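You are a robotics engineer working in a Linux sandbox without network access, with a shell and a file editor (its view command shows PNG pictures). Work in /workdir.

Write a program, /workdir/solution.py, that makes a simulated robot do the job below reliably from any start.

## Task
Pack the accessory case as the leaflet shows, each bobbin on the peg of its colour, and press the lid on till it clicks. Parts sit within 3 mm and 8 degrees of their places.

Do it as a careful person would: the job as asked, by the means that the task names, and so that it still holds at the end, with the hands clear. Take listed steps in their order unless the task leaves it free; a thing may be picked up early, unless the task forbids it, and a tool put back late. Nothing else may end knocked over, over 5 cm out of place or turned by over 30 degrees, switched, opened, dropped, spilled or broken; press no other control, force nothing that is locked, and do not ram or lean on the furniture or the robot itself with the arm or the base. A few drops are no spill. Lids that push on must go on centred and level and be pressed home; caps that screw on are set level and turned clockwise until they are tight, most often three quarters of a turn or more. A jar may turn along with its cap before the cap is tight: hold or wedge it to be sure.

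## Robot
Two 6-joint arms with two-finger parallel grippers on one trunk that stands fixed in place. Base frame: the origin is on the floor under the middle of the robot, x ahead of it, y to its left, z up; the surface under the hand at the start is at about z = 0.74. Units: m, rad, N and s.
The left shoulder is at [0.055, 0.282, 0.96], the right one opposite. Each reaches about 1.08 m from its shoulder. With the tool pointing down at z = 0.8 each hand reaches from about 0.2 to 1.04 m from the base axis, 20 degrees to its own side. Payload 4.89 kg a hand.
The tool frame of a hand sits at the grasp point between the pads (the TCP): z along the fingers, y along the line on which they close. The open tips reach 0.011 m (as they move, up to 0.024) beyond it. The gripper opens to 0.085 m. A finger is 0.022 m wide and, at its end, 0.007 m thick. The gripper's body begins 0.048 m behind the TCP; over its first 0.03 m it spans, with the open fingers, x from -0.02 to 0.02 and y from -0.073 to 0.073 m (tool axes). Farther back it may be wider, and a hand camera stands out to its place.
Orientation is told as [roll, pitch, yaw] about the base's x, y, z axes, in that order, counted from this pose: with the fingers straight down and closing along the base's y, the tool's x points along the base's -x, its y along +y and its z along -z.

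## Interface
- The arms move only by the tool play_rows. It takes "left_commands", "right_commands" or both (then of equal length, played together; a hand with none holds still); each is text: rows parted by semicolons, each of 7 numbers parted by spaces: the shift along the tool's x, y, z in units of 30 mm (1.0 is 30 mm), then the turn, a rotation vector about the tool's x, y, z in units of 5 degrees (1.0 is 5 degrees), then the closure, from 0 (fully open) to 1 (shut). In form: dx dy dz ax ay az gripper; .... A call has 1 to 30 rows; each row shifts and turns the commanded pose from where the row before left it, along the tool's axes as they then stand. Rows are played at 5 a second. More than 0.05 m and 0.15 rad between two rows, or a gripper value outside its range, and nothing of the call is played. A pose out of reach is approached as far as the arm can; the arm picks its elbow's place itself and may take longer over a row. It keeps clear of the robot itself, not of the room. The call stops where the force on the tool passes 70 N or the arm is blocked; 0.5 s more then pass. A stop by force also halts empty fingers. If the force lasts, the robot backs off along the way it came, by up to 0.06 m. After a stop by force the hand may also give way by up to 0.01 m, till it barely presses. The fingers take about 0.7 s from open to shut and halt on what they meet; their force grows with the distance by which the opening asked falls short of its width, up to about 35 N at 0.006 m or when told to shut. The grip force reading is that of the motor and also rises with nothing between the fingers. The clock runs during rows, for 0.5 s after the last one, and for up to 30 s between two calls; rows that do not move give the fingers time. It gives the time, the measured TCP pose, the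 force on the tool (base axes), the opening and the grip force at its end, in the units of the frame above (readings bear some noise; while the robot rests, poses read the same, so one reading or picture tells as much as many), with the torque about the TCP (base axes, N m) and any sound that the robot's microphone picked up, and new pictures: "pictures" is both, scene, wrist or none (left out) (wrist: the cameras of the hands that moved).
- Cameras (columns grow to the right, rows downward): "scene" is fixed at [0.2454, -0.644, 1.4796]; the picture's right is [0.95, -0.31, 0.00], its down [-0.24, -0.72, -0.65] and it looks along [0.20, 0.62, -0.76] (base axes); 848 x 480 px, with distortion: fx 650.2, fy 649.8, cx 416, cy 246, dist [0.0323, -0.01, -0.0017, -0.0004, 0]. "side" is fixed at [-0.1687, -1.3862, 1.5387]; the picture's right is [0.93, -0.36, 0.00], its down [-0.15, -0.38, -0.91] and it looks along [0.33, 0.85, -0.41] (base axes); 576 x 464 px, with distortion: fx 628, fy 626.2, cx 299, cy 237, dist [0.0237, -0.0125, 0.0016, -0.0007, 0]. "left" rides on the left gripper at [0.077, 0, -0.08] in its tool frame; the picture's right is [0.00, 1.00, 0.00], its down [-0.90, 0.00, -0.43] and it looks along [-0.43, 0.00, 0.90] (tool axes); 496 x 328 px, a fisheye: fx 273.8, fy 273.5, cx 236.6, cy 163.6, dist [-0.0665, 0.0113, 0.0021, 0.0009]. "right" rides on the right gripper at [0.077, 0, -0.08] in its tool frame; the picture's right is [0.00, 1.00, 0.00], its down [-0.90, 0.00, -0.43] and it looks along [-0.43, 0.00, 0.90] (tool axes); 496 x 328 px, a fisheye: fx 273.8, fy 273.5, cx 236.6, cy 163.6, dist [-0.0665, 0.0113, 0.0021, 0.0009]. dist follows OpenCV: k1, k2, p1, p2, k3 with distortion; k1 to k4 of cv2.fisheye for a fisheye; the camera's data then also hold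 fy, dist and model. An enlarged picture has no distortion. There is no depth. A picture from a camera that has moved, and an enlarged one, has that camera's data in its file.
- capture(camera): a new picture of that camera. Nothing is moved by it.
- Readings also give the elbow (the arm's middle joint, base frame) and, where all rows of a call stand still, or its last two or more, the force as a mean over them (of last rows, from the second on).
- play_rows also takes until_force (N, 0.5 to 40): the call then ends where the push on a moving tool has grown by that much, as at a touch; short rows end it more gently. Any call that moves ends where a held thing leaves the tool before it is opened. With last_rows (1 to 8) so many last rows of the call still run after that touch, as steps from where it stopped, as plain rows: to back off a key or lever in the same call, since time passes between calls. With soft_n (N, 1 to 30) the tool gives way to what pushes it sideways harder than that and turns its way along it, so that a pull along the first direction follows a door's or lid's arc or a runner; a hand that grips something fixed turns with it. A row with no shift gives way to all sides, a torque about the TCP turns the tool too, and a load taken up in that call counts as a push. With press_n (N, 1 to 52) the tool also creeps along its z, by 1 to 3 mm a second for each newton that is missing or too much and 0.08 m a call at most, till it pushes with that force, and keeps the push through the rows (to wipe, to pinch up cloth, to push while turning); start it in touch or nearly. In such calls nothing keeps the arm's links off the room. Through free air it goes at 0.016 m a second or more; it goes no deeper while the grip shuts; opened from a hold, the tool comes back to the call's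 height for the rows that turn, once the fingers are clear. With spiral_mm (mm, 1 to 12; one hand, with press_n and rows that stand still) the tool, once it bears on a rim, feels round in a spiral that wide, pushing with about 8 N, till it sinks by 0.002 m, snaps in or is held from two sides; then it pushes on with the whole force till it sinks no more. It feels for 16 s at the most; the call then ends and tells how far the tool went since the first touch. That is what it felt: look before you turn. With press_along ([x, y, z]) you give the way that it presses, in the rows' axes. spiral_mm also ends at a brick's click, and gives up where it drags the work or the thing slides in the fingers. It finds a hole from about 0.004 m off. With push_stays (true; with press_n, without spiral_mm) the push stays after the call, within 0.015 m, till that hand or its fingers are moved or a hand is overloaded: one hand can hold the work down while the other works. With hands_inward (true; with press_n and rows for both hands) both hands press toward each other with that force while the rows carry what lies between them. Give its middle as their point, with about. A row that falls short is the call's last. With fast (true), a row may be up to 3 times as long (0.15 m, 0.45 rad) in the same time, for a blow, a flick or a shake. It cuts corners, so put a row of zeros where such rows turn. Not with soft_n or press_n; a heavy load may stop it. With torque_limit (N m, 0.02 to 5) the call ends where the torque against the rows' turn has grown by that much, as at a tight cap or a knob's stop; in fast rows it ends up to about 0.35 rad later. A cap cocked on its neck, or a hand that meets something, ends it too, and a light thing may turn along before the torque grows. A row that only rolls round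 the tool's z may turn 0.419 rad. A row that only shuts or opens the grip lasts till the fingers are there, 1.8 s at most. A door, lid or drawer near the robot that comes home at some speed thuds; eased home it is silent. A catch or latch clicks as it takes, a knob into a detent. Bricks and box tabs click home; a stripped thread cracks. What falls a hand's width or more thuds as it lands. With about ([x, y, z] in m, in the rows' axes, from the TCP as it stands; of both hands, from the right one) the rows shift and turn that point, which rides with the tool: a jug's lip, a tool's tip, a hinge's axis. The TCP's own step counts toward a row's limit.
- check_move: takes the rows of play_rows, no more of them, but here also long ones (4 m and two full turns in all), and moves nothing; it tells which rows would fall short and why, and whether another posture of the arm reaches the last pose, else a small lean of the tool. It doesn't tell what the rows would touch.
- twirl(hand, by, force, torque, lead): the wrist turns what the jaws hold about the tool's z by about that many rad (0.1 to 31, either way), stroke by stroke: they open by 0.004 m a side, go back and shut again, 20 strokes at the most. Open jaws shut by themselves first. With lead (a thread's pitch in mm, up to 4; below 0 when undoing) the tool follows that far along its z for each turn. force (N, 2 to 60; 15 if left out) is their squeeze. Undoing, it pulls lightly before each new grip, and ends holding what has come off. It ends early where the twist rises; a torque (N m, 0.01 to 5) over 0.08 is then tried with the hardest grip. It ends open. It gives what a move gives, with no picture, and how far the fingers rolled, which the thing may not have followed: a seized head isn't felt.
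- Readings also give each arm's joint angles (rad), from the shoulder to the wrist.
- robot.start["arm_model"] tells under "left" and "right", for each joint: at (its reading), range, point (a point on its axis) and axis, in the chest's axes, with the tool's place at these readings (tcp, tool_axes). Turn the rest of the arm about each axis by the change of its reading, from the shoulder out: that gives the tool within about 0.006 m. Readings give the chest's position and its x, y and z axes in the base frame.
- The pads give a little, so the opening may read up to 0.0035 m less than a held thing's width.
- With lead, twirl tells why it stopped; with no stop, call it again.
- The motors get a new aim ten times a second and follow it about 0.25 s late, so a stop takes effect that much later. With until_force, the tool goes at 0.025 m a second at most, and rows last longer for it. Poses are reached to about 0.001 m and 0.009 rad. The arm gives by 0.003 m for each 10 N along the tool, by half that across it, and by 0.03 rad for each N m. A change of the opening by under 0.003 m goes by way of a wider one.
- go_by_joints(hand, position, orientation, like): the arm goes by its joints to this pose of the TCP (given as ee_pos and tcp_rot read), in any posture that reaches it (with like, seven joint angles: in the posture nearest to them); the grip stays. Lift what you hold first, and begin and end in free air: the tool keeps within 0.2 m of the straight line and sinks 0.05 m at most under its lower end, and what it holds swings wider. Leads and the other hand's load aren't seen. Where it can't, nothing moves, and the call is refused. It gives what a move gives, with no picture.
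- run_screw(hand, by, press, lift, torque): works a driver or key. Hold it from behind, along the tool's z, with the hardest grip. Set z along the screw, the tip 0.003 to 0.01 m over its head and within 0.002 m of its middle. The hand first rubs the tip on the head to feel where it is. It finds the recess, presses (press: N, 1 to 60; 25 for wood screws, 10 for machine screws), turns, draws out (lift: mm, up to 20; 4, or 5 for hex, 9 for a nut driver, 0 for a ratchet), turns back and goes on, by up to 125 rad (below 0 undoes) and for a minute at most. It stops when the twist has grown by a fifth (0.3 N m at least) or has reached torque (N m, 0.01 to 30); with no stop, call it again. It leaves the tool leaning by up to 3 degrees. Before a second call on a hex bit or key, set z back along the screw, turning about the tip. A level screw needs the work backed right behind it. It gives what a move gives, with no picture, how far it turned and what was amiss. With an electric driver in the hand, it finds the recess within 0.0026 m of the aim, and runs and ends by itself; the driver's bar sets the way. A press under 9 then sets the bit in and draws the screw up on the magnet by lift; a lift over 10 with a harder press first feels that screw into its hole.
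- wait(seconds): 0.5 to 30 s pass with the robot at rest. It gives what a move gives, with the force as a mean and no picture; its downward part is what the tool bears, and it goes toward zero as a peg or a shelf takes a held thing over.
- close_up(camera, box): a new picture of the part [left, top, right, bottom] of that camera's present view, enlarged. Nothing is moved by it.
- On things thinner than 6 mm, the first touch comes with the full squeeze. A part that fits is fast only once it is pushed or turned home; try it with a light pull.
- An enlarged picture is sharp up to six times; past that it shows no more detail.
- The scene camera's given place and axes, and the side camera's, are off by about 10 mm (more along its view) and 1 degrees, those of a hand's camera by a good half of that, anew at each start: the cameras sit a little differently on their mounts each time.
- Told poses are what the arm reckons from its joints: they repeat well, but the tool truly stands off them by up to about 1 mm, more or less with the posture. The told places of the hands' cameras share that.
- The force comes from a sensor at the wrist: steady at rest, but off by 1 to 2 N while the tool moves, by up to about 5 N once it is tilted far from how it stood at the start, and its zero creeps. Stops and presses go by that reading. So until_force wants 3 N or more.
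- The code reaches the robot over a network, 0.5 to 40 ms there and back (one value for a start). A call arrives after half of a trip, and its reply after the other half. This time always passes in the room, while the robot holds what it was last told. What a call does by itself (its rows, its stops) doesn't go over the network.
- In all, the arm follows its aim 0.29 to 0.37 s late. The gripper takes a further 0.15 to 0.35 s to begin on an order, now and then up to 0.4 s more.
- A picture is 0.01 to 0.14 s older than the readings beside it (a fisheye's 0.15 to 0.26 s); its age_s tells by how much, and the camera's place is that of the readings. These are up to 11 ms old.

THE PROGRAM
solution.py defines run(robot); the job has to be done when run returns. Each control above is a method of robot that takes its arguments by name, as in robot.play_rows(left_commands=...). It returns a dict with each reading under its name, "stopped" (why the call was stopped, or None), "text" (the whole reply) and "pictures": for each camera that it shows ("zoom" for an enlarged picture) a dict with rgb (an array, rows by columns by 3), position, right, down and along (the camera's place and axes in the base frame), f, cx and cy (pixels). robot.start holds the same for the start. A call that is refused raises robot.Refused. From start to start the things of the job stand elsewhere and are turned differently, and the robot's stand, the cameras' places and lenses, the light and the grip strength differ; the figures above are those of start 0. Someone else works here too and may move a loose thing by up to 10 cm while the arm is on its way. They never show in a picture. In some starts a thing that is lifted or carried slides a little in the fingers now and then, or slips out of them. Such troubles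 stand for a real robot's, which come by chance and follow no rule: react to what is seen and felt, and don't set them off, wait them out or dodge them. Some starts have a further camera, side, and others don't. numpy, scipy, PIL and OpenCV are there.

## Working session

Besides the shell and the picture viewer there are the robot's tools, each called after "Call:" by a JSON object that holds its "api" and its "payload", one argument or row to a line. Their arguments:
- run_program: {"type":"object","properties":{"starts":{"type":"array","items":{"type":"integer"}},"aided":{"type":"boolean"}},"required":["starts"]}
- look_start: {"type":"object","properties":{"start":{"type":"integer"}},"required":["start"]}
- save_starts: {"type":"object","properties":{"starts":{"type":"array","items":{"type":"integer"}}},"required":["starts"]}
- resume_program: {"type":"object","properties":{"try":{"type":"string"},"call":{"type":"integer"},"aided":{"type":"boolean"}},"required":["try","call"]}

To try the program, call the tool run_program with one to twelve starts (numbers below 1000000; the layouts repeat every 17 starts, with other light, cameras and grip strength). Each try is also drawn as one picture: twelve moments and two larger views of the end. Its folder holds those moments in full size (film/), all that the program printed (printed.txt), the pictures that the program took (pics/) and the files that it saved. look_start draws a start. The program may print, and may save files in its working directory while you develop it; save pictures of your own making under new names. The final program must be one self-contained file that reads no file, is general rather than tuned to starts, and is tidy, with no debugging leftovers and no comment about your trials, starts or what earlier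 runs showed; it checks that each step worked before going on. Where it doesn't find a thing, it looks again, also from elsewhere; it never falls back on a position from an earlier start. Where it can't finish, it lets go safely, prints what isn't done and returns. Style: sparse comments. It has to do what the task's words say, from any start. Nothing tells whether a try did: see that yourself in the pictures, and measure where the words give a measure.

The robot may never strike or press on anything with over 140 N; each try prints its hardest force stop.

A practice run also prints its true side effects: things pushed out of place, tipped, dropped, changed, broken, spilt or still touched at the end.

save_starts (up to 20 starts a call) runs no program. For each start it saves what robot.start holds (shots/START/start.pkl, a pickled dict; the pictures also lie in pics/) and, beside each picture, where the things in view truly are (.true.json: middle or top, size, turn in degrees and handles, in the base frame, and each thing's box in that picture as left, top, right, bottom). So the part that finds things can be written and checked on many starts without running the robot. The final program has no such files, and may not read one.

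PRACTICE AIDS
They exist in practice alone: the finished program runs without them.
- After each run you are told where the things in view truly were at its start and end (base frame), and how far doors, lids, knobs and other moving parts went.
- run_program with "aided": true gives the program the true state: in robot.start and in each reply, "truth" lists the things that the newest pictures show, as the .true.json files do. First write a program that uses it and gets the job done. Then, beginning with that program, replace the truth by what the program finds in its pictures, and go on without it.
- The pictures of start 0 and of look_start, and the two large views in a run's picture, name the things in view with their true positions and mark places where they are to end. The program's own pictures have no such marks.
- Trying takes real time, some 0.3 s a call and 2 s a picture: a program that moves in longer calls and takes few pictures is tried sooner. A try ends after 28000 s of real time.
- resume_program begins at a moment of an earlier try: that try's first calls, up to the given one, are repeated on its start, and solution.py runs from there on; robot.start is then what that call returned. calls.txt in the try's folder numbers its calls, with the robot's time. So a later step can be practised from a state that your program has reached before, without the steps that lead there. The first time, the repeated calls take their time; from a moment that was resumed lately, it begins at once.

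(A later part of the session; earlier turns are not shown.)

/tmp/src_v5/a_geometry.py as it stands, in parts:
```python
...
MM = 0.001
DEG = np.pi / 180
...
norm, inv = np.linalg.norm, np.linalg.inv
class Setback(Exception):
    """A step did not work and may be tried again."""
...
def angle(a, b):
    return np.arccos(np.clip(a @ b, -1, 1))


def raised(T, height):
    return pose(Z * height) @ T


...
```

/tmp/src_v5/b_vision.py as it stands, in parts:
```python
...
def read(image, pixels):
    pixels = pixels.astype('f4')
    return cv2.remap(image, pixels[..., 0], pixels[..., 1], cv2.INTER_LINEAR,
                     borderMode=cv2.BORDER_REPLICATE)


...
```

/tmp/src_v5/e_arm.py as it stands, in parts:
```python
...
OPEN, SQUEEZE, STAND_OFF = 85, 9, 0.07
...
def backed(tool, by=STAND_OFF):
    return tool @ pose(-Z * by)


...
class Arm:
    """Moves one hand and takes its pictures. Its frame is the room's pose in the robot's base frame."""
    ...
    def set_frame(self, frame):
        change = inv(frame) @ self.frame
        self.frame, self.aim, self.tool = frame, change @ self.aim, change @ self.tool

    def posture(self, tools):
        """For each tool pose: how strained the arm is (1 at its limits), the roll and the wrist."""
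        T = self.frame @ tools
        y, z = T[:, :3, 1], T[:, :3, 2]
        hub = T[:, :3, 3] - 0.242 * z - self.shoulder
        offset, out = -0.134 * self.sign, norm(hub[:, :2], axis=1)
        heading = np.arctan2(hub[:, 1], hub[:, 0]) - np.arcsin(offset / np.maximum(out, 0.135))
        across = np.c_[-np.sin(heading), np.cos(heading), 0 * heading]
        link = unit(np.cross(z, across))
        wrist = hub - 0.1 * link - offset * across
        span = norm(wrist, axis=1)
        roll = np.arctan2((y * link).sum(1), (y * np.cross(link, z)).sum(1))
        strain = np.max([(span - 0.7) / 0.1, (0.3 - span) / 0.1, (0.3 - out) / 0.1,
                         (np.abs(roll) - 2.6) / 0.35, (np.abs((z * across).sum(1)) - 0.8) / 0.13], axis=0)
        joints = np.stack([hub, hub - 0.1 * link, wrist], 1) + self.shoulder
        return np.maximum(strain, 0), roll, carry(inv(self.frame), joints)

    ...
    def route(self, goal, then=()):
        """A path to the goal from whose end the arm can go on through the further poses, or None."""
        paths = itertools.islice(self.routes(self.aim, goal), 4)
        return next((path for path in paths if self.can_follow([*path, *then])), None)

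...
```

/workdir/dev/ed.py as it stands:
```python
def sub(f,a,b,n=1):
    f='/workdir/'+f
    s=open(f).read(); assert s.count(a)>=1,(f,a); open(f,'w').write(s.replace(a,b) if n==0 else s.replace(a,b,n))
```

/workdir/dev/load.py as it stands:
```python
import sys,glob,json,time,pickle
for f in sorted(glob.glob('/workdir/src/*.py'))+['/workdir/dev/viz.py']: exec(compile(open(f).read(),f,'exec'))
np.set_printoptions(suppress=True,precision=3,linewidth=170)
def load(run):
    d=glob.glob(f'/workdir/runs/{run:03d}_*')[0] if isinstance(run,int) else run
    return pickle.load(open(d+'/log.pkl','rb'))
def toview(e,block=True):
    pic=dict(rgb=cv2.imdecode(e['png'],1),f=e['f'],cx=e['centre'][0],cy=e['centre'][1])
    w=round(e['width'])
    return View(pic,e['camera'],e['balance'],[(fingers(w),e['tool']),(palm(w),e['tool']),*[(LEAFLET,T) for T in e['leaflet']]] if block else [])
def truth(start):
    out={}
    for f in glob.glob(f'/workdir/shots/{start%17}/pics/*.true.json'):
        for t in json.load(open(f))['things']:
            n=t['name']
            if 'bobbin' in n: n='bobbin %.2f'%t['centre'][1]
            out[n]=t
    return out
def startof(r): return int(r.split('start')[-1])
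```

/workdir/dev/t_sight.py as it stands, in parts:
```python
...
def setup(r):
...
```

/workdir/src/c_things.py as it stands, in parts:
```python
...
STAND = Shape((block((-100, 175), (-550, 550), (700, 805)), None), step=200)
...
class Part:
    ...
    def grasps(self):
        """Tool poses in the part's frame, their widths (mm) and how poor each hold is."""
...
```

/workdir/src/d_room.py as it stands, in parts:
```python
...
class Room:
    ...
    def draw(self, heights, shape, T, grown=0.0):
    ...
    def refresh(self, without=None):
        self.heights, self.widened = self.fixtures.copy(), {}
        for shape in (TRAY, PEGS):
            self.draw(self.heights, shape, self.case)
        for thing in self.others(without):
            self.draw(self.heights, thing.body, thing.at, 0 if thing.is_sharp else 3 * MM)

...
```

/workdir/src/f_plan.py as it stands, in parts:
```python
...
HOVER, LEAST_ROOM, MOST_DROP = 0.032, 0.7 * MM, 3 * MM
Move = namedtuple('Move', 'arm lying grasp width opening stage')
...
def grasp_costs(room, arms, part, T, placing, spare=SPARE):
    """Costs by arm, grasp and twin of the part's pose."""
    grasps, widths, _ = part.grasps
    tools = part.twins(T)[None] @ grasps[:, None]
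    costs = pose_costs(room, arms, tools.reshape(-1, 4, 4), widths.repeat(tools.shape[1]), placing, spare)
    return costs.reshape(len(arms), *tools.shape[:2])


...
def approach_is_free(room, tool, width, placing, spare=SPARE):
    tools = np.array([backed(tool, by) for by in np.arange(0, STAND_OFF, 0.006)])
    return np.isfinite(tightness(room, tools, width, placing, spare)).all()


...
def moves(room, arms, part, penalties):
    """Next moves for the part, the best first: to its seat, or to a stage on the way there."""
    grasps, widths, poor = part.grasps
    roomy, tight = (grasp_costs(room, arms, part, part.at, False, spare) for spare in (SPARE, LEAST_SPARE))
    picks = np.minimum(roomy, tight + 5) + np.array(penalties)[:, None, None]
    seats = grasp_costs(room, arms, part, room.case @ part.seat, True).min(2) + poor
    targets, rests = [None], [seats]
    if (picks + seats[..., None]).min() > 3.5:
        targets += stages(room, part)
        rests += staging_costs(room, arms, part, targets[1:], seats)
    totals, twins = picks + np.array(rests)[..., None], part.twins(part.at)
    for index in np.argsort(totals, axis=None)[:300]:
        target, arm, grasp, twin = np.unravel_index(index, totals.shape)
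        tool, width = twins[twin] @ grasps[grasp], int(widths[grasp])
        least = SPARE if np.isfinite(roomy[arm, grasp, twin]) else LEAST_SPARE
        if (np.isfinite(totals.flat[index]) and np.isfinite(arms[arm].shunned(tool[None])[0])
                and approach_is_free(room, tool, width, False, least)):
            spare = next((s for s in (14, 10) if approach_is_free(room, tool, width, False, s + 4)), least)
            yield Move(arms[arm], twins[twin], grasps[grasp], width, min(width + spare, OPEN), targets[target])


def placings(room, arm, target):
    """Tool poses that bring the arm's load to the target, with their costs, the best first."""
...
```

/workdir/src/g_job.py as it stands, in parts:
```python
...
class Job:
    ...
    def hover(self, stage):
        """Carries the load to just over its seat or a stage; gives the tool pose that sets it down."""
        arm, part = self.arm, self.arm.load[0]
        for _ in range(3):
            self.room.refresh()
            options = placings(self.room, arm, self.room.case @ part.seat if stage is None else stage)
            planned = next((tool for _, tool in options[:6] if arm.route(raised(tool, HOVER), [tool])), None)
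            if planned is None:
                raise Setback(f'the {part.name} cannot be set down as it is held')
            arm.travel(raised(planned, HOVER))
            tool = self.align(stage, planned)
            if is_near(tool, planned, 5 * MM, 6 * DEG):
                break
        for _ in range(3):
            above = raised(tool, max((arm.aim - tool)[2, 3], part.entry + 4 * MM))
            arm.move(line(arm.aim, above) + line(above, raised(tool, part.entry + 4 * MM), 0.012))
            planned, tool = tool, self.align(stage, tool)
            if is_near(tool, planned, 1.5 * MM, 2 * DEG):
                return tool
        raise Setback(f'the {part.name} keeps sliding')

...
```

```bash
cd /workdir; cat > /tmp/r.py <<'E'
import pickle,numpy as np,re,collections
np.set_printoptions(precision=2,suppress=True)
O=pickle.load(open('runs/016_start51/reach.pkl','rb'))
def why(t):
    if 'every row' in t: return 'ok'
    m=re.findall(r'row \d+: ([a-z\' ]+)',t); return m[0] if m else t[:60]
print(collections.Counter(why(o['text']) for o in O))
bad=np.array(['other arm' in o['text'] or 'itself' in o['text'] or 'trunk' in o['text'] for o in O]); ok=np.array([why(o['text'])=='ok' for o in O])
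J=np.array([o['joints']*[1,1 if o['side']=='right' else -1,1] for o in O]) # n,2,3,3
best=[]
for k in ([0],[1],[2],[0,1,2]):
  for x in np.arange(-0.1,0.3,0.025):
    for y in np.arange(0.2,0.7,0.025):
      for z in (0.9,1.0,1.1,1.2):
        d=np.linalg.norm(J[:,:,k]-[x,y,z],axis=-1).min((1,2))
        r=np.quantile(d[bad],0.9); best.append(((d[ok]<r).sum(),k,x,y,z,r))
best.sort(key=lambda b:b[0]); print(ok.sum(),bad.sum()); [print(b) for b in best[:5]]
for k in ([0],[2],[0,1,2]):
  d=np.linalg.norm(J[:,:,k]-[0.055,0.282,0.96],axis=-1).min((1,2))
  print(k,[(round(r,2),int((d[bad]<r).sum()),int((d[ok]<r).sum())) for r in np.arange(0.2,0.56,0.04)])
d=J[:,:,0,1].max(1); print([(round(r,2),int((d[bad]>r).sum()),int((d[ok]>r).sum())) for r in np.arange(0.1,0.6,0.05)])
E
python /tmp/r.py
```

```text
Counter({'ok': 405, 'the arm would meet the other arm': 80, "the arm would meet the robot's body": 15})
405 80
(np.int64(1), [0], np.float64(-0.025000000000000022), np.float64(0.375), 1.0, np.float64(0.3136362537920106))
(np.int64(1), [0], np.float64(-2.7755575615628914e-17), np.float64(0.375), 1.0, np.float64(0.29004600366767624))
(np.int64(1), [0], np.float64(0.024999999999999967), np.float64(0.35), 1.0, np.float64(0.26171724009194536))
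(np.int64(1), [0], np.float64(0.04999999999999996), np.float64(0.35), 1.0, np.float64(0.23958625786451357))
(np.int64(1), [2], np.float64(-0.07500000000000001), np.float64(0.32499999999999996), 1.0, np.float64(0.46013866590572594))
[0] [(np.float64(0.2), 46, 0), (np.float64(0.24), 69, 7), (np.float64(0.28), 74, 27), (np.float64(0.32), 79, 53), (np.float64(0.36), 80, 91), (np.float64(0.4), 80, 123), (np.float64(0.44), 80, 164), (np.float64(0.48), 80, 205), (np.float64(0.52), 80, 242)]
[2] [(np.float64(0.2), 7, 0), (np.float64(0.24), 19, 0), (np.float64(0.28), 38, 0), (np.float64(0.32), 56, 0), (np.float64(0.36), 74, 11), (np.float64(0.4), 80, 34), (np.float64(0.44), 80, 67), (np.float64(0.48), 80, 109), (np.float64(0.52), 80, 144)]
[0, 1, 2] [(np.float64(0.2), 64, 1), (np.float64(0.24), 74, 15), (np.float64(0.28), 76, 42), (np.float64(0.32), 80, 72), (np.float64(0.36), 80, 117), (np.float64(0.4), 80, 150), (np.float64(0.44), 80, 191), (np.float64(0.48), 80, 235), (np.float64(0.52), 80, 277)]
[(np.float64(0.1), 80, 222), (np.float64(0.15), 80, 163), (np.float64(0.2), 71, 106), (np.float64(0.25), 61, 71), (np.float64(0.3), 43, 43), (np.float64(0.35), 25, 14), (np.float64(0.4), 12, 2), (np.float64(0.45), 0, 0), (np.float64(0.5), 0, 0), (np.float64(0.55), 0, 0)]
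```

```bash
cd /workdir; cat >> /tmp/r.py <<'E'
print('----')
body=np.array(["robot's body" in o['text'] and 'other arm' not in o['text'] for o in O])
d=np.linalg.norm(J[:,:,0]-[0,.375,1.0],axis=-1).min(1)
print([(round(float(r),2),int((d[bad]<r).sum()),int((d[body]<r).sum()),int((d[ok]<r).sum())) for r in np.arange(0.26,0.42,0.02)])
for j,dd in zip(J[body],d[body]): print(j[1].ravel(),'%.2f'%dd)
for k in (0,1,2):
  x=J[:,:,k,0].min(1); print(k,[(round(float(r),2),int((x[body&(d>.31)]<r).sum()),int((x[ok&(d>.31)]<r).sum())) for r in np.arange(0.0,0.3,0.03)])
E
python /tmp/r.py | sed -n '/----/,$p'
```

```text
----
[(0.26, 56, 2, 0), (0.28, 66, 3, 0), (0.3, 73, 4, 4), (0.32, 76, 5, 8), (0.34, 79, 7, 22), (0.36, 80, 8, 37), (0.38, 80, 9, 51), (0.4, 80, 9, 64)]
[0.61 0.2  0.93 0.54 0.14 0.96 0.63 0.04 0.96] 0.64
[ 0.05  0.11  0.99  0.02  0.02  0.96  0.16 -0.01  0.96] 0.27
[ 0.18 -0.15  0.93  0.14 -0.18  0.84  0.22 -0.29  0.84] 0.56
[ 0.14  0.07  0.93  0.12  0.02  0.84  0.24 -0.03  0.84] 0.34
[ 0.14 -0.07  0.93  0.11 -0.11  0.84  0.22 -0.18  0.84] 0.44
[ 0.2  -0.07  0.99  0.15 -0.13  0.92  0.25 -0.22  0.92] 0.46
[ 0.12  0.05  0.93  0.1   0.01  0.84  0.23 -0.05  0.84] 0.33
[ 0.09 -0.12  0.93  0.06 -0.16  0.84  0.18 -0.24  0.84] 0.48
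[0.07 0.17 0.93 0.05 0.08 0.96 0.18 0.04 0.96] 0.23
[-0.02  0.07  1.11 -0.03 -0.03  1.07  0.11 -0.04  1.07] 0.32
[ 0.09 -0.02  0.93  0.07 -0.07  0.84  0.19 -0.13  0.84] 0.40
[ 0.07 -0.01  0.93  0.05 -0.06  0.84  0.17 -0.11  0.84] 0.38
[0.11 0.16 0.93 0.08 0.08 0.87 0.21 0.04 0.87] 0.25
[0.21 0.14 0.93 0.18 0.08 0.85 0.3  0.01 0.85] 0.33
[ 0.    0.09  0.93 -0.01  0.    0.88  0.12 -0.02  0.88] 0.30
0 [(0.0, 1, 0), (0.03, 1, 0), (0.06, 1, 0), (0.09, 3, 0), (0.12, 4, 3), (0.15, 7, 6), (0.18, 8, 8), (0.21, 9, 13), (0.24, 10, 25), (0.27, 10, 35)]
1 [(0.0, 1, 0), (0.03, 1, 0), (0.06, 2, 1), (0.09, 4, 3), (0.12, 6, 8), (0.15, 8, 10), (0.18, 10, 22), (0.21, 10, 34), (0.24, 10, 49), (0.27, 10, 72)]
2 [(0.0, 0, 0), (0.03, 0, 0), (0.06, 0, 0), (0.09, 0, 0), (0.12, 1, 0), (0.15, 1, 0), (0.18, 3, 0), (0.21, 4, 4), (0.24, 7, 11), (0.27, 9, 21)]
```

```bash
cd /workdir; cat > /tmp/e.py <<'E'
exec(open('dev/ed.py').read())
sub('src/e_arm.py','''        strain = np.max([(span - 0.7) / 0.1, (0.3 - span) / 0.1, (0.3 - out) / 0.1,
''','''        other_arm = norm(hub - (-0.055, -0.657 * self.sign, 0.04), axis=1)
        strain = np.max([(span - 0.7) / 0.1, (0.3 - span) / 0.1, (0.3 - out) / 0.1, (0.38 - other_arm) / 0.08,
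''')
sub('src/f_plan.py','''    totals, twins = picks + np.array(rests)[..., None], part.twins(part.at)
    for index in np.argsort(totals, axis=None)[:300]:
        target, arm, grasp, twin = np.unravel_index(index, totals.shape)
''','''    totals, choices = picks + np.min(rests, axis=0)[..., None], np.argmin(rests, axis=0)
    twins = part.twins(part.at)
    for index in np.argsort(totals, axis=None)[:1000]:
        arm, grasp, twin = np.unravel_index(index, totals.shape)
''')
sub('src/f_plan.py','''            yield Move(arms[arm], twins[twin], grasps[grasp], width, min(width + spare, OPEN), targets[target])''',
'''            yield Move(arms[arm], twins[twin], grasps[grasp], width, min(width + spare, OPEN),
                       targets[choices[arm, grasp]])''')
sub('src/g_job.py','''            options = placings(self.room, arm, self.room.case @ part.seat if stage is None else stage)
            planned = next((tool for _, tool in options[:6] if arm.route(raised(tool, HOVER), [tool])), None)
            if planned is None:
                raise Setback(f'the {part.name} cannot be set down as it is held')
''','''            for _, planned in placings(self.room, arm, self.room.case @ part.seat if stage is None else stage)[:6]:
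                if arm.route(raised(planned, HOVER), [planned, backed(planned)]):
                    break
                arm.failures.append((planned, 3))
            else:
                raise Setback(f'the {part.name} cannot be set down as it is held')
''')
E
python /tmp/e.py; cat dev/t_plan.py | head -30; python build.py log x_tip
```

```text
__name__='x'
exec(open('/workdir/dev/t_sight.py').read())
__name__='__main__'
class R: pass
def one(r):
    room,views,T=setup(r);D=load(r);case=D['arms']['left'][0]
    rob=R();rob.start=pickle.load(open(f'shots/{startof(r)%17}/start.pkl','rb'))
    arms=[Arm(rob,s,room) for s in('left','right')]
    for a in arms: a.set_frame(case)
    room.draw(room.fixtures,*room.leaflet[0],5*MM);room.draw(room.fixtures,STAND,inv(case))
    f=f'/tmp/found_{startof(r)}.pkl'
    try: F=pickle.load(open(f,'rb'))
    except Exception:
        F={}
        for p in sorted(room.things,key=lambda part:(part.colour=='white',-part.body.radius)): F[p.name]=p.at=sight(views,p,room).T
        pickle.dump(F,open(f,'wb'))
    for p in room.things: p.at=F[p.name]
    out=r+' case %s'%(case[:3,3]*1e3).round()
    for p in room.things[1:]+room.things[:1]:
      for hop in range(4):
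        t=time.time();room.refresh(without=p)
        m=next(moves(room,arms,p,[0,1]),None)
        if m is None: out+='\n  %s NONE'%p.name
        else:
            tool=m.lying@m.grasp;m.arm.load=(p,inv(m.grasp));m.arm.opening=m.width-9;pl=[t for _,t in placings(room,m.arm,p.seat if m.stage is None else m.stage)];m.arm.load=None
            tl=lambda A:angle(A[:3,2],-Z)/DEG
            rm=lambda A,sp:room.room_under(carry(A,hand_points(m.width,sp)[0]),1)*1e3
            out+='\n  %-17s %s w%d/%d tilt %.0f eye %.0f room %.1f tipdepth %.1f %s | %s %.1fs'%(p.name,m.arm.side,m.width,m.opening,tl(tool),(tool@MOUNT)[2,3]*1e3,rm(tool,m.opening-m.width),fingertip(m.width)-inv(m.grasp)[2,3]*1e3,'seat' if m.stage is None else 'STAGE',' tilt %.0f eye %.0f room %.1f n%d'%(tl(pl[0]),(pl[0]@MOUNT)[2,3]*1e3,rm(pl[0],SPARE),len(pl)) if pl else 'NOPLACE',time.time()-t)
        if m is None or m.stage is None: break
        p.at=m.stage;out+=' up %.2f at %s'%(m.stage[2,2],(m.stage[:2,3]*1e3).round())
1921 lines
```

```bash
cd /workdir; export OMP_NUM_THREADS=1; timeout 280 python dev/t_plan.py | sed -E 's/ [0-9.]+s( |$)/ /' > /tmp/p_new.txt; mv src /tmp/src_new; cp -r /tmp/src_v5 src; timeout 280 python dev/t_plan.py | sed -E 's/ [0-9.]+s( |$)/ /' > /tmp/p_old.txt; rm -r src; mv /tmp/src_new src; wc -l /tmp/p_*.txt; diff /tmp/p_old.txt /tmp/p_new.txt | cut -c1-150 | head -70
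```

```text
  184 /tmp/p_new.txt
  184 /tmp/p_old.txt
  368 total
3c3
<   spool stopper     left w14/28 tilt 0 eye 82 room 5.4 tipdepth 3.0 seat |  tilt 0 eye 110 room 5.5 n23 
---
>   spool stopper     left w14/28 tilt 15 eye 60 room 5.4 tipdepth 3.1 seat |  tilt 15 eye 88 room 5.4 n23 
11c11
<   copper thimble    left w17/31 tilt 0 eye 93 room 3.6 tipdepth 6.0 seat |  tilt 0 eye 108 room 3.7 n23 
---
>   copper thimble    left w17/31 tilt 0 eye 93 room 3.7 tipdepth 6.0 seat |  tilt 0 eye 108 room 3.7 n23 
20c20
<   needle tube       left w16/30 tilt 1 eye 97 room 8.8 tipdepth 3.0 seat |  tilt 0 eye 103 room -1.0 n2 
---
>   needle tube       left w16/30 tilt 1 eye 99 room 8.8 tipdepth 3.0 seat |  tilt 0 eye 103 room -1.0 n2 
24c24
<   copper thimble    left w17/31 tilt 8 eye 69 room 3.2 tipdepth 3.0 STAGE |  tilt 7 eye 84 room 3.9 n1 up -0.12 at [-136.  -85.]
---
>   copper thimble    left w17/31 tilt 8 eye 69 room 3.2 tipdepth 3.0 STAGE |  tilt 7 eye 84 room 3.9 n1 up -0.12 at [-92. 207.]
29c29
<   spool stopper     left w14/28 tilt 0 eye 95 room 5.6 tipdepth 3.0 seat |  tilt 0 eye 110 room 5.5 n23 
---
>   spool stopper     left w14/28 tilt 15 eye 73 room 5.5 tipdepth 1.6 seat |  tilt 15 eye 88 room 5.3 n23 
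32c32
<   blue bobbin       left w20/34 tilt 1 eye 101 room 10.0 tipdepth 4.0 seat |  tilt 0 eye 106 room 1.9 n19 
---
>   blue bobbin       left w20/30 tilt 1 eye 98 room 9.9 tipdepth 4.0 seat |  tilt 0 eye 106 room 1.9 n19 
53c53
<   spool stopper     left w14/28 tilt 0 eye 81 room 5.5 tipdepth 3.0 seat |  tilt 0 eye 110 room 5.5 n23 
---
>   spool stopper     left w14/28 tilt 15 eye 59 room 5.3 tipdepth 1.6 seat |  tilt 15 eye 88 room 5.3 n22 
78c78
<   tape measure      right w44/58 tilt 25 eye 111 room 7.6 tipdepth 1.5 seat |  tilt 0 eye 103 room 1.0 n22 
---
>   tape measure      left w44/58 tilt 15 eye 76 room 8.0 tipdepth 1.9 seat |  tilt 30 eye 54 room 0.6 n22 
89c89
<   spool stopper     left w14/28 tilt 32 eye 116 room 5.9 tipdepth 1.6 seat |  tilt 15 eye 88 room 5.3 n22 
---
>   spool stopper     left w14/28 tilt 17 eye 106 room 9.4 tipdepth 3.4 seat |  tilt 30 eye 61 room 5.3 n22 
93c93
<   red bobbin        left w20/34 tilt 1 eye 97 room 9.3 tipdepth 4.0 seat |  tilt 0 eye 106 room 1.9 n20 
---
>   red bobbin        left w20/34 tilt 1 eye 98 room 9.2 tipdepth 4.0 seat |  tilt 0 eye 106 room 1.9 n20 
101,102c101,102
<   spool stopper     left w14/28 tilt 0 eye 82 room 5.6 tipdepth 3.0 seat |  tilt 0 eye 110 room 5.5 n23 
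<   tape measure      left w44/58 tilt 20 eye 68 room 3.9 tipdepth 1.5 seat |  tilt 0 eye 103 room 1.0 n22 
---
>   spool stopper     left w14/28 tilt 0 eye 81 room 5.6 tipdepth 3.0 seat |  tilt 0 eye 110 room 5.5 n23 
>   tape measure      left w44/58 tilt 20 eye 58 room 6.5 tipdepth 1.5 seat |  tilt 0 eye 103 room 1.0 n22 
112,113c112,113
<   oil dropper       left w20/34 tilt 60 eye 121 room 9.2 tipdepth 9.0 seat |  tilt 30 eye 56 room 0.4 n1 
<   spool stopper     left w14/28 tilt 2 eye 82 room 5.6 tipdepth 3.0 seat |  tilt 0 eye 110 room 5.5 n23 
---
>   oil dropper       left w20/34 tilt 60 eye 130 room 18.2 tipdepth 4.5 seat |  tilt 30 eye 56 room 0.4 n1 
>   spool stopper     left w14/28 tilt 16 eye 59 room 5.4 tipdepth 1.6 seat |  tilt 15 eye 88 room 5.3 n23 
124c124
<   oil dropper       right w20/34 tilt 60 eye 121 room 8.8 tipdepth 9.0 seat |  tilt 30 eye 56 room 0.4 n1 
---
>   oil dropper       right w20/34 tilt 60 eye 129 room 17.7 tipdepth 4.5 seat |  tilt 30 eye 56 room 0.4 n1 
128c128
<   blue bobbin       left w20/34 tilt 1 eye 98 room 9.4 tipdepth 4.0 seat |  tilt 0 eye 106 room 1.9 n19 
---
>   blue bobbin       left w20/34 tilt 1 eye 100 room 9.4 tipdepth 4.0 seat |  tilt 0 eye 106 room 1.9 n19 
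162c162
<   oil dropper       left w20/34 tilt 60 eye 122 room 9.6 tipdepth 9.0 seat |  tilt 30 eye 56 room 0.4 n1 
---
>   oil dropper       left w20/34 tilt 60 eye 130 room 17.8 tipdepth 6.0 seat |  tilt 30 eye 55 room -0.9 n1 
170c170
<   buttonhole slide  left w19/33 tilt 16 eye 109 room 13.3 tipdepth 1.5 seat |  tilt 0 eye 105 room 0.8 n2 
---
>   buttonhole slide  left w19/33 tilt 16 eye 67 room 13.3 tipdepth 1.5 seat |  tilt 0 eye 105 room 0.8 n2 
175c175
<   spool stopper     left w14/28 tilt 0 eye 94 room 5.1 tipdepth 3.0 seat |  tilt 0 eye 110 room 5.5 n22 
```

```bash
cd /workdir; diff /tmp/src_v5/c_things.py src/c_things.py | head -60; diff /tmp/src_v5/e_arm.py src/e_arm.py; sed -n 1,3p /tmp/p_new.txt
```

```text
83,84c83,85
<     holds are (point, closing axis, width in mm) and, for a makeshift, a cost; rests are its own
<     axes that can point up; entry is the height over the seat at which it first meets the case.
---
>     entry is the height over the seat at which it first meets the case. holds are (point, closing
>     axis, width in mm) and, for a makeshift, a cost. rests are its own axes that can point up;
>     set down with one of its leans pointing up, it tips upright by itself.
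87,88c88,89
<     def __init__(self, name, shape, colour, seat, entry, holds, rests, flip=None, is_round=True,
<                  body=None):
---
>     def __init__(self, name, shape, colour, seat, entry, holds, rests, leans=(), flip=None,
>                  is_round=True, body=None):
93c94,95
<         self.rests = [F[:3, :3] @ up for up in rests for F in self.flips]
---
>         self.rests, self.leans = ([F[:3, :3] @ unit(np.array(up)) for up in ups for F in self.flips]
>                                   for ups in (rests, leans))
186c188,189
<                 [((0, 0, 0.5), Y, 20), ((0, 0, 0), Z, 12), ((0, 0, 4.5), Y, 20, 2)], [Z, X], flip=X)
---
>                 [((0, 0, 0.5), Y, 20), ((0, 0, 0), Z, 12), ((0, 0, 4.5), Y, 20, 2), ((6, 0, 0), Z, 12, 1)],
>                 [Z, X], flip=X)
218c221,222
<              [((0, 0, 3), Y, 14), ((0, 0, -6.5), Y, 32), ((0, 0, 0), Z, 17)], [Z, -Z, unit(np.array([0.82, 0, -0.57]))]),
---
>              [((0, 0, 3), Y, 14), ((0, 0, -6.5), Y, 32), ((0, 0, 0), Z, 17)],
>              [Z, -Z, (0.82, 0, -0.57)], leans=[(1, 0, 1)]),
223c227,228
<              [((0, 0, 0), Y, 16), ((0, 0, 0), Z, 58)], [X, Z], flip=X),
---
>              [((0, 0, 0), Y, 16), ((0, 0, 0), Z, 58), ((0, 0, 18), Y, 16, 1), ((4, 0, 0), Z, 58, 1)],
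>              [X, Z], flip=X),
226c231
<               ((0, 0, 0), X, 76), ((0, 1, 3.5), X, 76)],
---
>               ((0, 0, 0), X, 76), ((0, 1, 3.5), X, 76), ((0, 3.5, 2.1), X, 76)],
229,230c234,236
<              [((0, 0, 4.5), Y, 19), ((0, 0, -3), X, 66), ((0, 0, 0), Z, 17)],
<              [Z, Y, -Z], flip=Z, is_round=False),
---
>              [((0, 0, 4.5), Y, 19), ((0, 0, -3), X, 66), ((0, 0, 0), Z, 17), ((0, 0, -5), Y, 20, 1),
>               ((20, 0, -4), Y, 20, 1.5), ((21, 7, -4.5), Z, 7, 1.5), ((-21, 7, -4.5), Z, 7, 1.5)],
>              [Z, Y, -Z], leans=[(0, 0.6, 0.8)], flip=Z, is_round=False),
232c238
<              [((0, 0, 0), Y, 17), ((0, 0, 0), Z, 20)], [Z, unit(np.array([1, 0, -0.12])), -Z])]
---
>              [((0, 0, 0), Y, 17), ((0, 0, 0), Z, 20), ((4, 0, 0), Z, 20, 1)], [Z, (1, 0, -0.12), -Z])]
97c97,98
<         strain = np.max([(span - 0.7) / 0.1, (0.3 - span) / 0.1, (0.3 - out) / 0.1,
---
>         other_arm = norm(hub - (-0.055, -0.657 * self.sign, 0.04), axis=1)
>         strain = np.max([(span - 0.7) / 0.1, (0.3 - span) / 0.1, (0.3 - out) / 0.1, (0.38 - other_arm) / 0.08,
runs/007_start17 case [470.   4. 769.]
  oil dropper       left w20/34 tilt 60 eye 108 room 8.7 tipdepth 9.0 seat |  tilt 30 eye 56 room 0.4 n1 
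  spool stopper     left w14/28 tilt 15 eye 60 room 5.4 tipdepth 3.1 seat |  tilt 15 eye 88 room 5.4 n23 
```

```bash
cd /workdir; cat > /tmp/d.py <<'E'
__name__='x'
exec(open('/workdir/dev/t_sight.py').read())
class R: pass
r='runs/007_start17'
room,views,T=setup(r);D=load(r);case=D['arms']['left'][0]
rob=R();rob.start=pickle.load(open(f'shots/0/start.pkl','rb'))
arms=[Arm(rob,s,room) for s in('left','right')]
for a in arms: a.set_frame(case)
print(arms[0].shoulder)
room.draw(room.fixtures,*room.leaflet[0],5*MM);room.draw(room.fixtures,STAND,inv(case))
F=pickle.load(open(f'/tmp/found_17.pkl','rb'))
for p in room.things: p.at=F[p.name]
room.things[1].at=room.things[1].seat
p=room.things[2]; room.refresh(without=p)
g,w,poor=p.grasps
picks=grasp_costs(room,arms,p,p.at,False);seats=grasp_costs(room,arms,p,p.seat,True).min(2)+poor
tot=picks+seats[...,None]; tw=p.twins(p.at)
for i in np.argsort(tot,axis=None)[:8]:
    a,k,t=np.unravel_index(i,tot.shape); tool=tw[t]@g[k]
    print(a,k,t,'%.3f %.3f %.3f'%(picks[a,k,t],seats[a,k],poor[k]),angle(tool[:3,2],-Z)/DEG,arms[a].posture(tool[None])[0],approach_is_free(room,tool,int(w[k]),False))
E
OMP_NUM_THREADS=1 python /tmp/d.py
```

```text
[0.06 0.42 0.96]
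1 35 21 0.049 0.750 0.500 0.113587350429706 [0.279] True
1 99 9 0.049 0.750 0.500 0.113587350429706 [0.279] True
1 96 21 0.049 0.751 0.500 0.113587350429706 [0.279] True
1 32 9 0.049 0.751 0.500 0.113587350429706 [0.279] True
1 35 22 0.055 0.750 0.500 0.113587350429706 [0.293] True
1 99 10 0.055 0.750 0.500 0.113587350429706 [0.293] True
1 96 22 0.055 0.751 0.500 0.113587350429706 [0.293] True
1 32 10 0.055 0.751 0.500 0.113587350429706 [0.293] True
```

```bash
cd /workdir; sed -i 's/(-0.055, -0.657 \* self.sign, 0.04)/(-0.06, -0.795 * self.sign, 0.04)/' src/e_arm.py; export OMP_NUM_THREADS=1; timeout 280 python dev/t_plan.py | sed -E 's/ [0-9.]+s( |$)/ /' > /tmp/p_new.txt; diff /tmp/p_old.txt /tmp/p_new.txt | cut -c1-150 | grep '^[<>]' | head -50; python build.py log x_tip
```

```text
<   needle tube       left w16/30 tilt 1 eye 97 room 8.8 tipdepth 3.0 seat |  tilt 0 eye 103 room -1.0 n2 
>   needle tube       left w16/30 tilt 1 eye 99 room 8.8 tipdepth 3.0 seat |  tilt 0 eye 103 room -1.0 n2 
<   copper thimble    left w17/31 tilt 8 eye 69 room 3.2 tipdepth 3.0 STAGE |  tilt 7 eye 84 room 3.9 n1 up -0.12 at [-136.  -85.]
>   copper thimble    left w17/31 tilt 8 eye 69 room 3.2 tipdepth 3.0 STAGE |  tilt 7 eye 84 room 3.9 n1 up -0.12 at [-92. 207.]
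<   blue bobbin       left w20/34 tilt 1 eye 101 room 10.0 tipdepth 4.0 seat |  tilt 0 eye 106 room 1.9 n19 
>   blue bobbin       left w20/34 tilt 1 eye 98 room 10.0 tipdepth 4.0 seat |  tilt 0 eye 106 room 1.9 n19 
<   needle tube       left w16/30 tilt 0 eye 98 room 8.9 tipdepth 3.0 seat |  tilt 0 eye 103 room -1.0 n2 
>   needle tube       left w16/30 tilt 0 eye 99 room 8.9 tipdepth 3.0 seat |  tilt 0 eye 103 room -1.0 n2 
<   tape measure      right w44/58 tilt 25 eye 111 room 7.6 tipdepth 1.5 seat |  tilt 0 eye 103 room 1.0 n22 
>   tape measure      left w44/58 tilt 15 eye 76 room 8.0 tipdepth 1.9 seat |  tilt 30 eye 54 room 0.6 n22 
<   red bobbin        left w20/34 tilt 1 eye 97 room 9.3 tipdepth 4.0 seat |  tilt 0 eye 106 room 1.9 n20 
>   red bobbin        left w20/34 tilt 1 eye 97 room 9.4 tipdepth 4.0 seat |  tilt 0 eye 106 room 1.9 n20 
<   tape measure      left w44/58 tilt 20 eye 68 room 3.9 tipdepth 1.5 seat |  tilt 0 eye 103 room 1.0 n22 
>   tape measure      left w44/58 tilt 20 eye 88 room 3.5 tipdepth 1.5 seat |  tilt 0 eye 103 room 1.0 n22 
<   oil dropper       left w20/34 tilt 60 eye 121 room 9.2 tipdepth 9.0 seat |  tilt 30 eye 56 room 0.4 n1 
<   spool stopper     left w14/28 tilt 2 eye 82 room 5.6 tipdepth 3.0 seat |  tilt 0 eye 110 room 5.5 n23 
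>   oil dropper       left w20/34 tilt 60 eye 130 room 18.2 tipdepth 4.5 seat |  tilt 30 eye 56 room 0.4 n1 
>   spool stopper     left w14/28 tilt 2 eye 83 room 5.6 tipdepth 3.0 seat |  tilt 0 eye 110 room 5.5 n23 
<   oil dropper       right w20/34 tilt 60 eye 121 room 8.8 tipdepth 9.0 seat |  tilt 30 eye 56 room 0.4 n1 
>   oil dropper       right w20/34 tilt 60 eye 129 room 17.7 tipdepth 4.5 seat |  tilt 30 eye 56 room 0.4 n1 
<   oil dropper       left w20/34 tilt 60 eye 122 room 9.6 tipdepth 9.0 seat |  tilt 30 eye 56 room 0.4 n1 
>   oil dropper       left w20/34 tilt 60 eye 130 room 17.8 tipdepth 6.0 seat |  tilt 30 eye 55 room -0.9 n1 
<   buttonhole slide  left w19/33 tilt 16 eye 109 room 13.3 tipdepth 1.5 seat |  tilt 0 eye 105 room 0.8 n2 
>   buttonhole slide  left w19/33 tilt 16 eye 67 room 13.3 tipdepth 1.5 seat |  tilt 0 eye 105 room 0.8 n2 
1921 lines
```

Call:
{"api": "run_program", "payload": {
  "starts": [51,60,42,45,46,38],
  "aided": true
}}

```text
start 51: the program ran to its end; ended at 1245 s after 691 calls; force stops 0; side effects: none; picture: runs/017_start51/film.png
truly, at the start (base frame, m): plastic bobbin middle [0.34, 0.045, 0.767], turned -90.0 degrees; plastic bobbin middle [0.34, -0.015, 0.767], turned -90.0 degrees; plastic bobbin middle [0.34, 0.105, 0.767], turned -90.0 degrees; spool stopper middle [0.257, -0.079, 0.748], turned -125.0 degrees; copper thimble middle [0.331, -0.099, 0.763], turned -48.0 degrees; tape measure middle [0.286, 0.292, 0.761], turned 95.0 degrees; oil dropper middle [0.566, 0.341, 0.776], turned 41.0 degrees; needle tube middle [0.53, 0.255, 0.765], turned 150.0 degrees; buttonhole slide middle [0.463, 0.362, 0.748], turned 47.0 degrees; cleaning brush middle [0.259, 0.199, 0.754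], turned -61.0 degrees; case lid middle [0.365, -0.268, 0.775], turned -15.0 degrees; accessory leaflet middle [0.709, 0.04, 0.873], turned -85.0 degrees; accessory case middle [0.47, 0.005, 0.767], turned -90.0 degrees; accessory board middle [0.425, 0.005, 0.753], turned -90.0 degrees
truly, at the end (base frame, m): plastic bobbin middle [0.464, 0.089, 0.774], turned 124.0 degrees; plastic bobbin middle [0.464, 0.053, 0.774], turned 47.0 degrees; plastic bobbin middle [0.464, 0.017, 0.774], turned -89.0 degrees; spool stopper middle [0.514, 0.021, 0.776], turned 97.0 degrees; copper thimble middle [0.422, 0.089, 0.778], turned -21.0 degrees; tape measure middle [0.514, 0.077, 0.77], turned -127.0 degrees; oil dropper middle [0.514, -0.054, 0.772], turned -178.0 degrees; needle tube middle [0.464, -0.053, 0.77], turned 0.0 degrees; buttonhole slide middle [0.422, 0.03, 0.77], turned 90.0 degrees; cleaning brush middle [0.422, -0.056, 0.769], turned -91.0 degrees; case lid middle [0.47, 0.005, 0.786], turned -90.0 degrees
t 1245 cpu 90  thimble:thimble cannot be set down as it is held;  thimble:thimble cannot be set down as it is held;  thimble:thimble cannot be set down as it is held

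start 60: the program ran to its end; ended at 1023 s after 576 calls; force stops 0; side effects: none; picture: runs/017_start60/film.png
truly, at the start (base frame, m): plastic bobbin middle [0.44, 0.145, 0.767], turned -90.0 degrees; plastic bobbin middle [0.44, 0.085, 0.767], turned -90.0 degrees; plastic bobbin middle [0.44, 0.205, 0.767], turned -90.0 degrees; spool stopper middle [0.4, 0.04, 0.761], turned -90.0 degrees; copper thimble middle [0.384, -0.05, 0.763], turned -88.0 degrees; tape measure middle [0.363, 0.348, 0.757], turned 88.0 degrees; oil dropper middle [0.715, 0.405, 0.776], turned -112.0 degrees; needle tube middle [0.63, 0.355, 0.765], turned 150.0 degrees; buttonhole slide middle [0.381, 0.157, 0.761], turned -177.0 degrees; cleaning brush middle [0.578, 0.381, 0.76], turned 108.0 degrees; case lid middle [0.522, -0.213, 0.776], turned -177.0 degrees; accessory case middle [0.57, 0.105, 0.767], turned -90.0 degrees; accessory board middle [0.525, 0.105, 0.753], turned -90.0 degrees; accessory leaflet middle [0.839, 0.118, 0.873], turned -101.0 degrees
truly, at the end (base frame, m): plastic bobbin middle [0.564, 0.189, 0.774], turned 121.0 degrees; plastic bobbin middle [0.564, 0.153, 0.774], turned -39.0 degrees; plastic bobbin middle [0.564, 0.117, 0.774], turned -88.0 degrees; spool stopper middle [0.614, 0.121, 0.776], turned -37.0 degrees; copper thimble middle [0.522, 0.189, 0.778], turned -29.0 degrees; tape measure middle [0.614, 0.177, 0.77], turned -117.0 degrees; oil dropper middle [0.614, 0.048, 0.772], turned 179.0 degrees; needle tube middle [0.564, 0.048, 0.77], turned 0.0 degrees; buttonhole slide middle [0.522, 0.129, 0.77], turned 90.0 degrees; cleaning brush middle [0.523, 0.043, 0.769], turned -90.0 degrees; case lid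 middle [0.57, 0.105, 0.786], turned -90.0 degrees
t 1023 cpu 94  measure:the tape measure is out of reach

start 42: the program ran to its end; ended at 1088 s after 610 calls; force stops 0; side effects: none; picture: runs/017_start42/film.png
truly, at the start (base frame, m): plastic bobbin middle [0.39, 0.045, 0.767], turned -90.0 degrees; plastic bobbin middle [0.39, -0.015, 0.767], turned -90.0 degrees; plastic bobbin middle [0.39, 0.105, 0.767], turned -90.0 degrees; spool stopper middle [0.346, -0.063, 0.761], turned 177.0 degrees; copper thimble middle [0.367, 0.357, 0.75], turned 66.0 degrees; tape measure middle [0.5, 0.268, 0.761], turned 110.0 degrees; oil dropper middle [0.613, 0.348, 0.776], turned -165.0 degrees; needle tube middle [0.58, 0.255, 0.765], turned 149.0 degrees; buttonhole slide middle [0.312, 0.021, 0.757], turned 115.0 degrees; cleaning brush middle [0.504, 0.164, 0.76], turned 55.0 degrees; case lid middle [0.442, -0.252, 0.777], turned 147.0 degrees; accessory leaflet middle [0.775, -0.041, 0.873], turned -80.0 degrees; accessory case middle [0.52, 0.005, 0.767], turned -90.0 degrees; accessory board middle [0.475, 0.005, 0.753], turned -90.0 degrees
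truly, at the end (base frame, m): plastic bobbin middle [0.514, 0.089, 0.774], turned 119.0 degrees; plastic bobbin middle [0.514, 0.053, 0.774], turned 29.0 degrees; plastic bobbin middle [0.513, 0.017, 0.774], turned 120.0 degrees; spool stopper middle [0.564, 0.021, 0.776], turned -139.0 degrees; copper thimble middle [0.472, 0.089, 0.778], turned -88.0 degrees; tape measure middle [0.564, 0.077, 0.77], turned 38.0 degrees; oil dropper middle [0.565, -0.053, 0.772], turned 179.0 degrees; needle tube middle [0.514, -0.053, 0.77], turned 180.0 degrees; buttonhole slide middle [0.472, 0.029, 0.77], turned 90.0 degrees; cleaning brush middle [0.472, -0.057, 0.769], turned -90.0 degrees; case lid middle [0.52, 0.005, 0.786], turned -90.0 degrees
t 1088 cpu 91

start 45: the program ran to its end; ended at 2514 s after 1333 calls; force stops 0; side effects: none; picture: runs/017_start45/film.png
truly, at the start (base frame, m): plastic bobbin middle [0.39, 0.045, 0.767], turned -90.0 degrees; plastic bobbin middle [0.39, -0.015, 0.767], turned -90.0 degrees; plastic bobbin middle [0.39, 0.105, 0.767], turned -90.0 degrees; spool stopper middle [0.303, 0.151, 0.748], turned -58.0 degrees; copper thimble middle [0.35, 0.009, 0.763], turned -97.0 degrees; tape measure middle [0.497, 0.334, 0.755], turned -49.0 degrees; oil dropper middle [0.363, 0.249, 0.789], turned 174.0 degrees; needle tube middle [0.58, 0.255, 0.765], turned 127.0 degrees; buttonhole slide middle [0.423, 0.231, 0.761], turned -112.0 degrees; cleaning brush middle [0.496, 0.203, 0.76], turned -38.0 degrees; case lid middle [0.413, -0.276, 0.777], turned -37.0 degrees; accessory case middle [0.52, 0.005, 0.767], turned -90.0 degrees; accessory board middle [0.475, 0.005, 0.753], turned -90.0 degrees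; accessory leaflet middle [0.752, 0.036, 0.873], turned -94.0 degrees
truly, at the end (base frame, m): plastic bobbin middle [0.505, -0.105, 0.763], turned 0.0 degrees; plastic bobbin middle [0.53, 0.165, 0.774], turned 20.0 degrees; plastic bobbin middle [0.526, 0.13, 0.774], turned 112.0 degrees; spool stopper middle [0.576, 0.128, 0.776], turned -56.0 degrees; copper thimble middle [0.351, 0.009, 0.763], turned -97.0 degrees; tape measure middle [0.582, 0.183, 0.77], turned -102.0 degrees; oil dropper middle [0.57, 0.055, 0.772], turned 174.0 degrees; needle tube middle [0.582, 0.258, 0.765], turned -96.0 degrees; buttonhole slide middle [0.424, 0.231, 0.761], turned -112.0 degrees; cleaning brush middle [0.509, 0.242, 0.76], turned -6.0 degrees; case lid middle [0.414, -0.276, 0.777], turned -37.0 degrees
Not in place: red bobbin, needle tube, cleaning brush, buttonhole slide, copper thimble, case lid (the red bobbin could not be put in its place)
t 2514 cpu 99  dropper:the oil dropper does not go down;  dropper:the case has moved; d bobbin:the red bobbin does not go down; d bobbin:the case has moved; d bobbin:the red bobbin does not go down; d bobbin:the red bobbin does not go down; d bobbin:the red bobbin does not go down; d bobbin: bobbin cannot be set down as it is held; d bobbin:the red bobbin does not go down; d bobbin:the red bobbin does not go do

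start 46: the program ran to its end; ended at 1219 s after 689 calls; force stops 0; side effects: none; picture: runs/017_start46/film.png
truly, at the start (base frame, m): plastic bobbin middle [0.34, 0.045, 0.767], turned -90.0 degrees; plastic bobbin middle [0.34, -0.015, 0.767], turned -90.0 degrees; plastic bobbin middle [0.34, 0.105, 0.767], turned -90.0 degrees; spool stopper middle [0.247, -0.115, 0.748], turned -175.0 degrees; copper thimble middle [0.263, 0.159, 0.75], turned -175.0 degrees; tape measure middle [0.284, 0.227, 0.761], turned -158.0 degrees; oil dropper middle [0.278, 0.021, 0.789], turned 142.0 degrees; needle tube middle [0.53, 0.255, 0.765], turned 136.0 degrees; buttonhole slide middle [0.529, 0.34, 0.748], turned 29.0 degrees; cleaning brush middle [0.273, 0.085, 0.76], turned -31.0 degrees; case lid middle [0.402, -0.248, 0.777], turned -87.0 degrees; accessory leaflet middle [0.708, 0.058, 0.873], turned -93.0 degrees; accessory case middle [0.47, 0.005, 0.767], turned -90.0 degrees; accessory board middle [0.425, 0.005, 0.753], turned -90.0 degrees
truly, at the end (base frame, m): plastic bobbin middle [0.464, 0.089, 0.774], turned 95.0 degrees; plastic bobbin middle [0.464, 0.053, 0.774], turned 4.0 degrees; plastic bobbin middle [0.464, 0.017, 0.774], turned -26.0 degrees; spool stopper middle [0.514, 0.021, 0.776], turned -173.0 degrees; copper thimble middle [0.422, 0.089, 0.778], turned -18.0 degrees; tape measure middle [0.514, 0.076, 0.77], turned 153.0 degrees; oil dropper middle [0.516, -0.053, 0.772], turned 0.0 degrees; needle tube middle [0.464, -0.053, 0.77], turned 180.0 degrees; buttonhole slide middle [0.422, 0.029, 0.77], turned 90.0 degrees; cleaning brush middle [0.422, -0.057, 0.769], turned -90.0 degrees; case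 lid middle [0.47, 0.005, 0.786], turned 90.0 degrees
t 1220 cpu 98 ng brush:ing brush is not in the fingers as meant

start 38: the program ran to its end; ended at 1212 s after 694 calls; force stops 0; side effects: none; picture: runs/017_start38/film.png
truly, at the start (base frame, m): plastic bobbin middle [0.39, -0.055, 0.767], turned -90.0 degrees; plastic bobbin middle [0.39, -0.115, 0.767], turned -90.0 degrees; plastic bobbin middle [0.39, 0.005, 0.767], turned -90.0 degrees; spool stopper middle [0.468, 0.151, 0.761], turned -14.0 degrees; copper thimble middle [0.347, -0.101, 0.763], turned -109.0 degrees; tape measure middle [0.545, 0.251, 0.748], turned 8.0 degrees; oil dropper middle [0.345, 0.019, 0.789], turned 84.0 degrees; needle tube middle [0.58, 0.155, 0.765], turned 139.0 degrees; buttonhole slide middle [0.433, 0.232, 0.757], turned -97.0 degrees; cleaning brush middle [0.365, 0.195, 0.76], turned -128.0 degrees; case lid middle [0.435, -0.341, 0.777], turned -171.0 degrees; accessory leaflet middle [0.785, -0.116, 0.873], turned -92.0 degrees; accessory case middle [0.52, -0.095, 0.767], turned -90.0 degrees; accessory board middle [0.475, -0.095, 0.753], turned -90.0 degrees
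truly, at the end (base frame, m): plastic bobbin middle [0.514, -0.01, 0.774], turned 67.0 degrees; plastic bobbin middle [0.514, -0.046, 0.774], turned 28.0 degrees; plastic bobbin middle [0.514, -0.082, 0.774], turned -41.0 degrees; spool stopper middle [0.564, -0.078, 0.776], turned -4.0 degrees; copper thimble middle [0.472, -0.01, 0.778], turned -129.0 degrees; tape measure middle [0.565, -0.022, 0.77], turned 85.0 degrees; oil dropper middle [0.565, -0.152, 0.772], turned 180.0 degrees; needle tube middle [0.514, -0.152, 0.77], turned 180.0 degrees; buttonhole slide middle [0.473, -0.071, 0.77], turned -90.0 degrees; cleaning brush middle [0.472, -0.156, 0.769], turned -90.0 degrees; case lid middle [0.52, -0.094, 0.786], turned 90.0 degrees
t 1212 cpu 120  stopper:l stopper is not in the fingers as meant;  thimble:the camera could not be calibrated;  thimble:the camera could not be calibrated;  thimble:the camera could not be calibrated;  thimble:the camera could not be calibrated;  thimble:the camera could not be calibrated;  thimble:the camera could not be calibrated;  thimble:the camera could not be calibrated;  thimble:the camera could not be c
```

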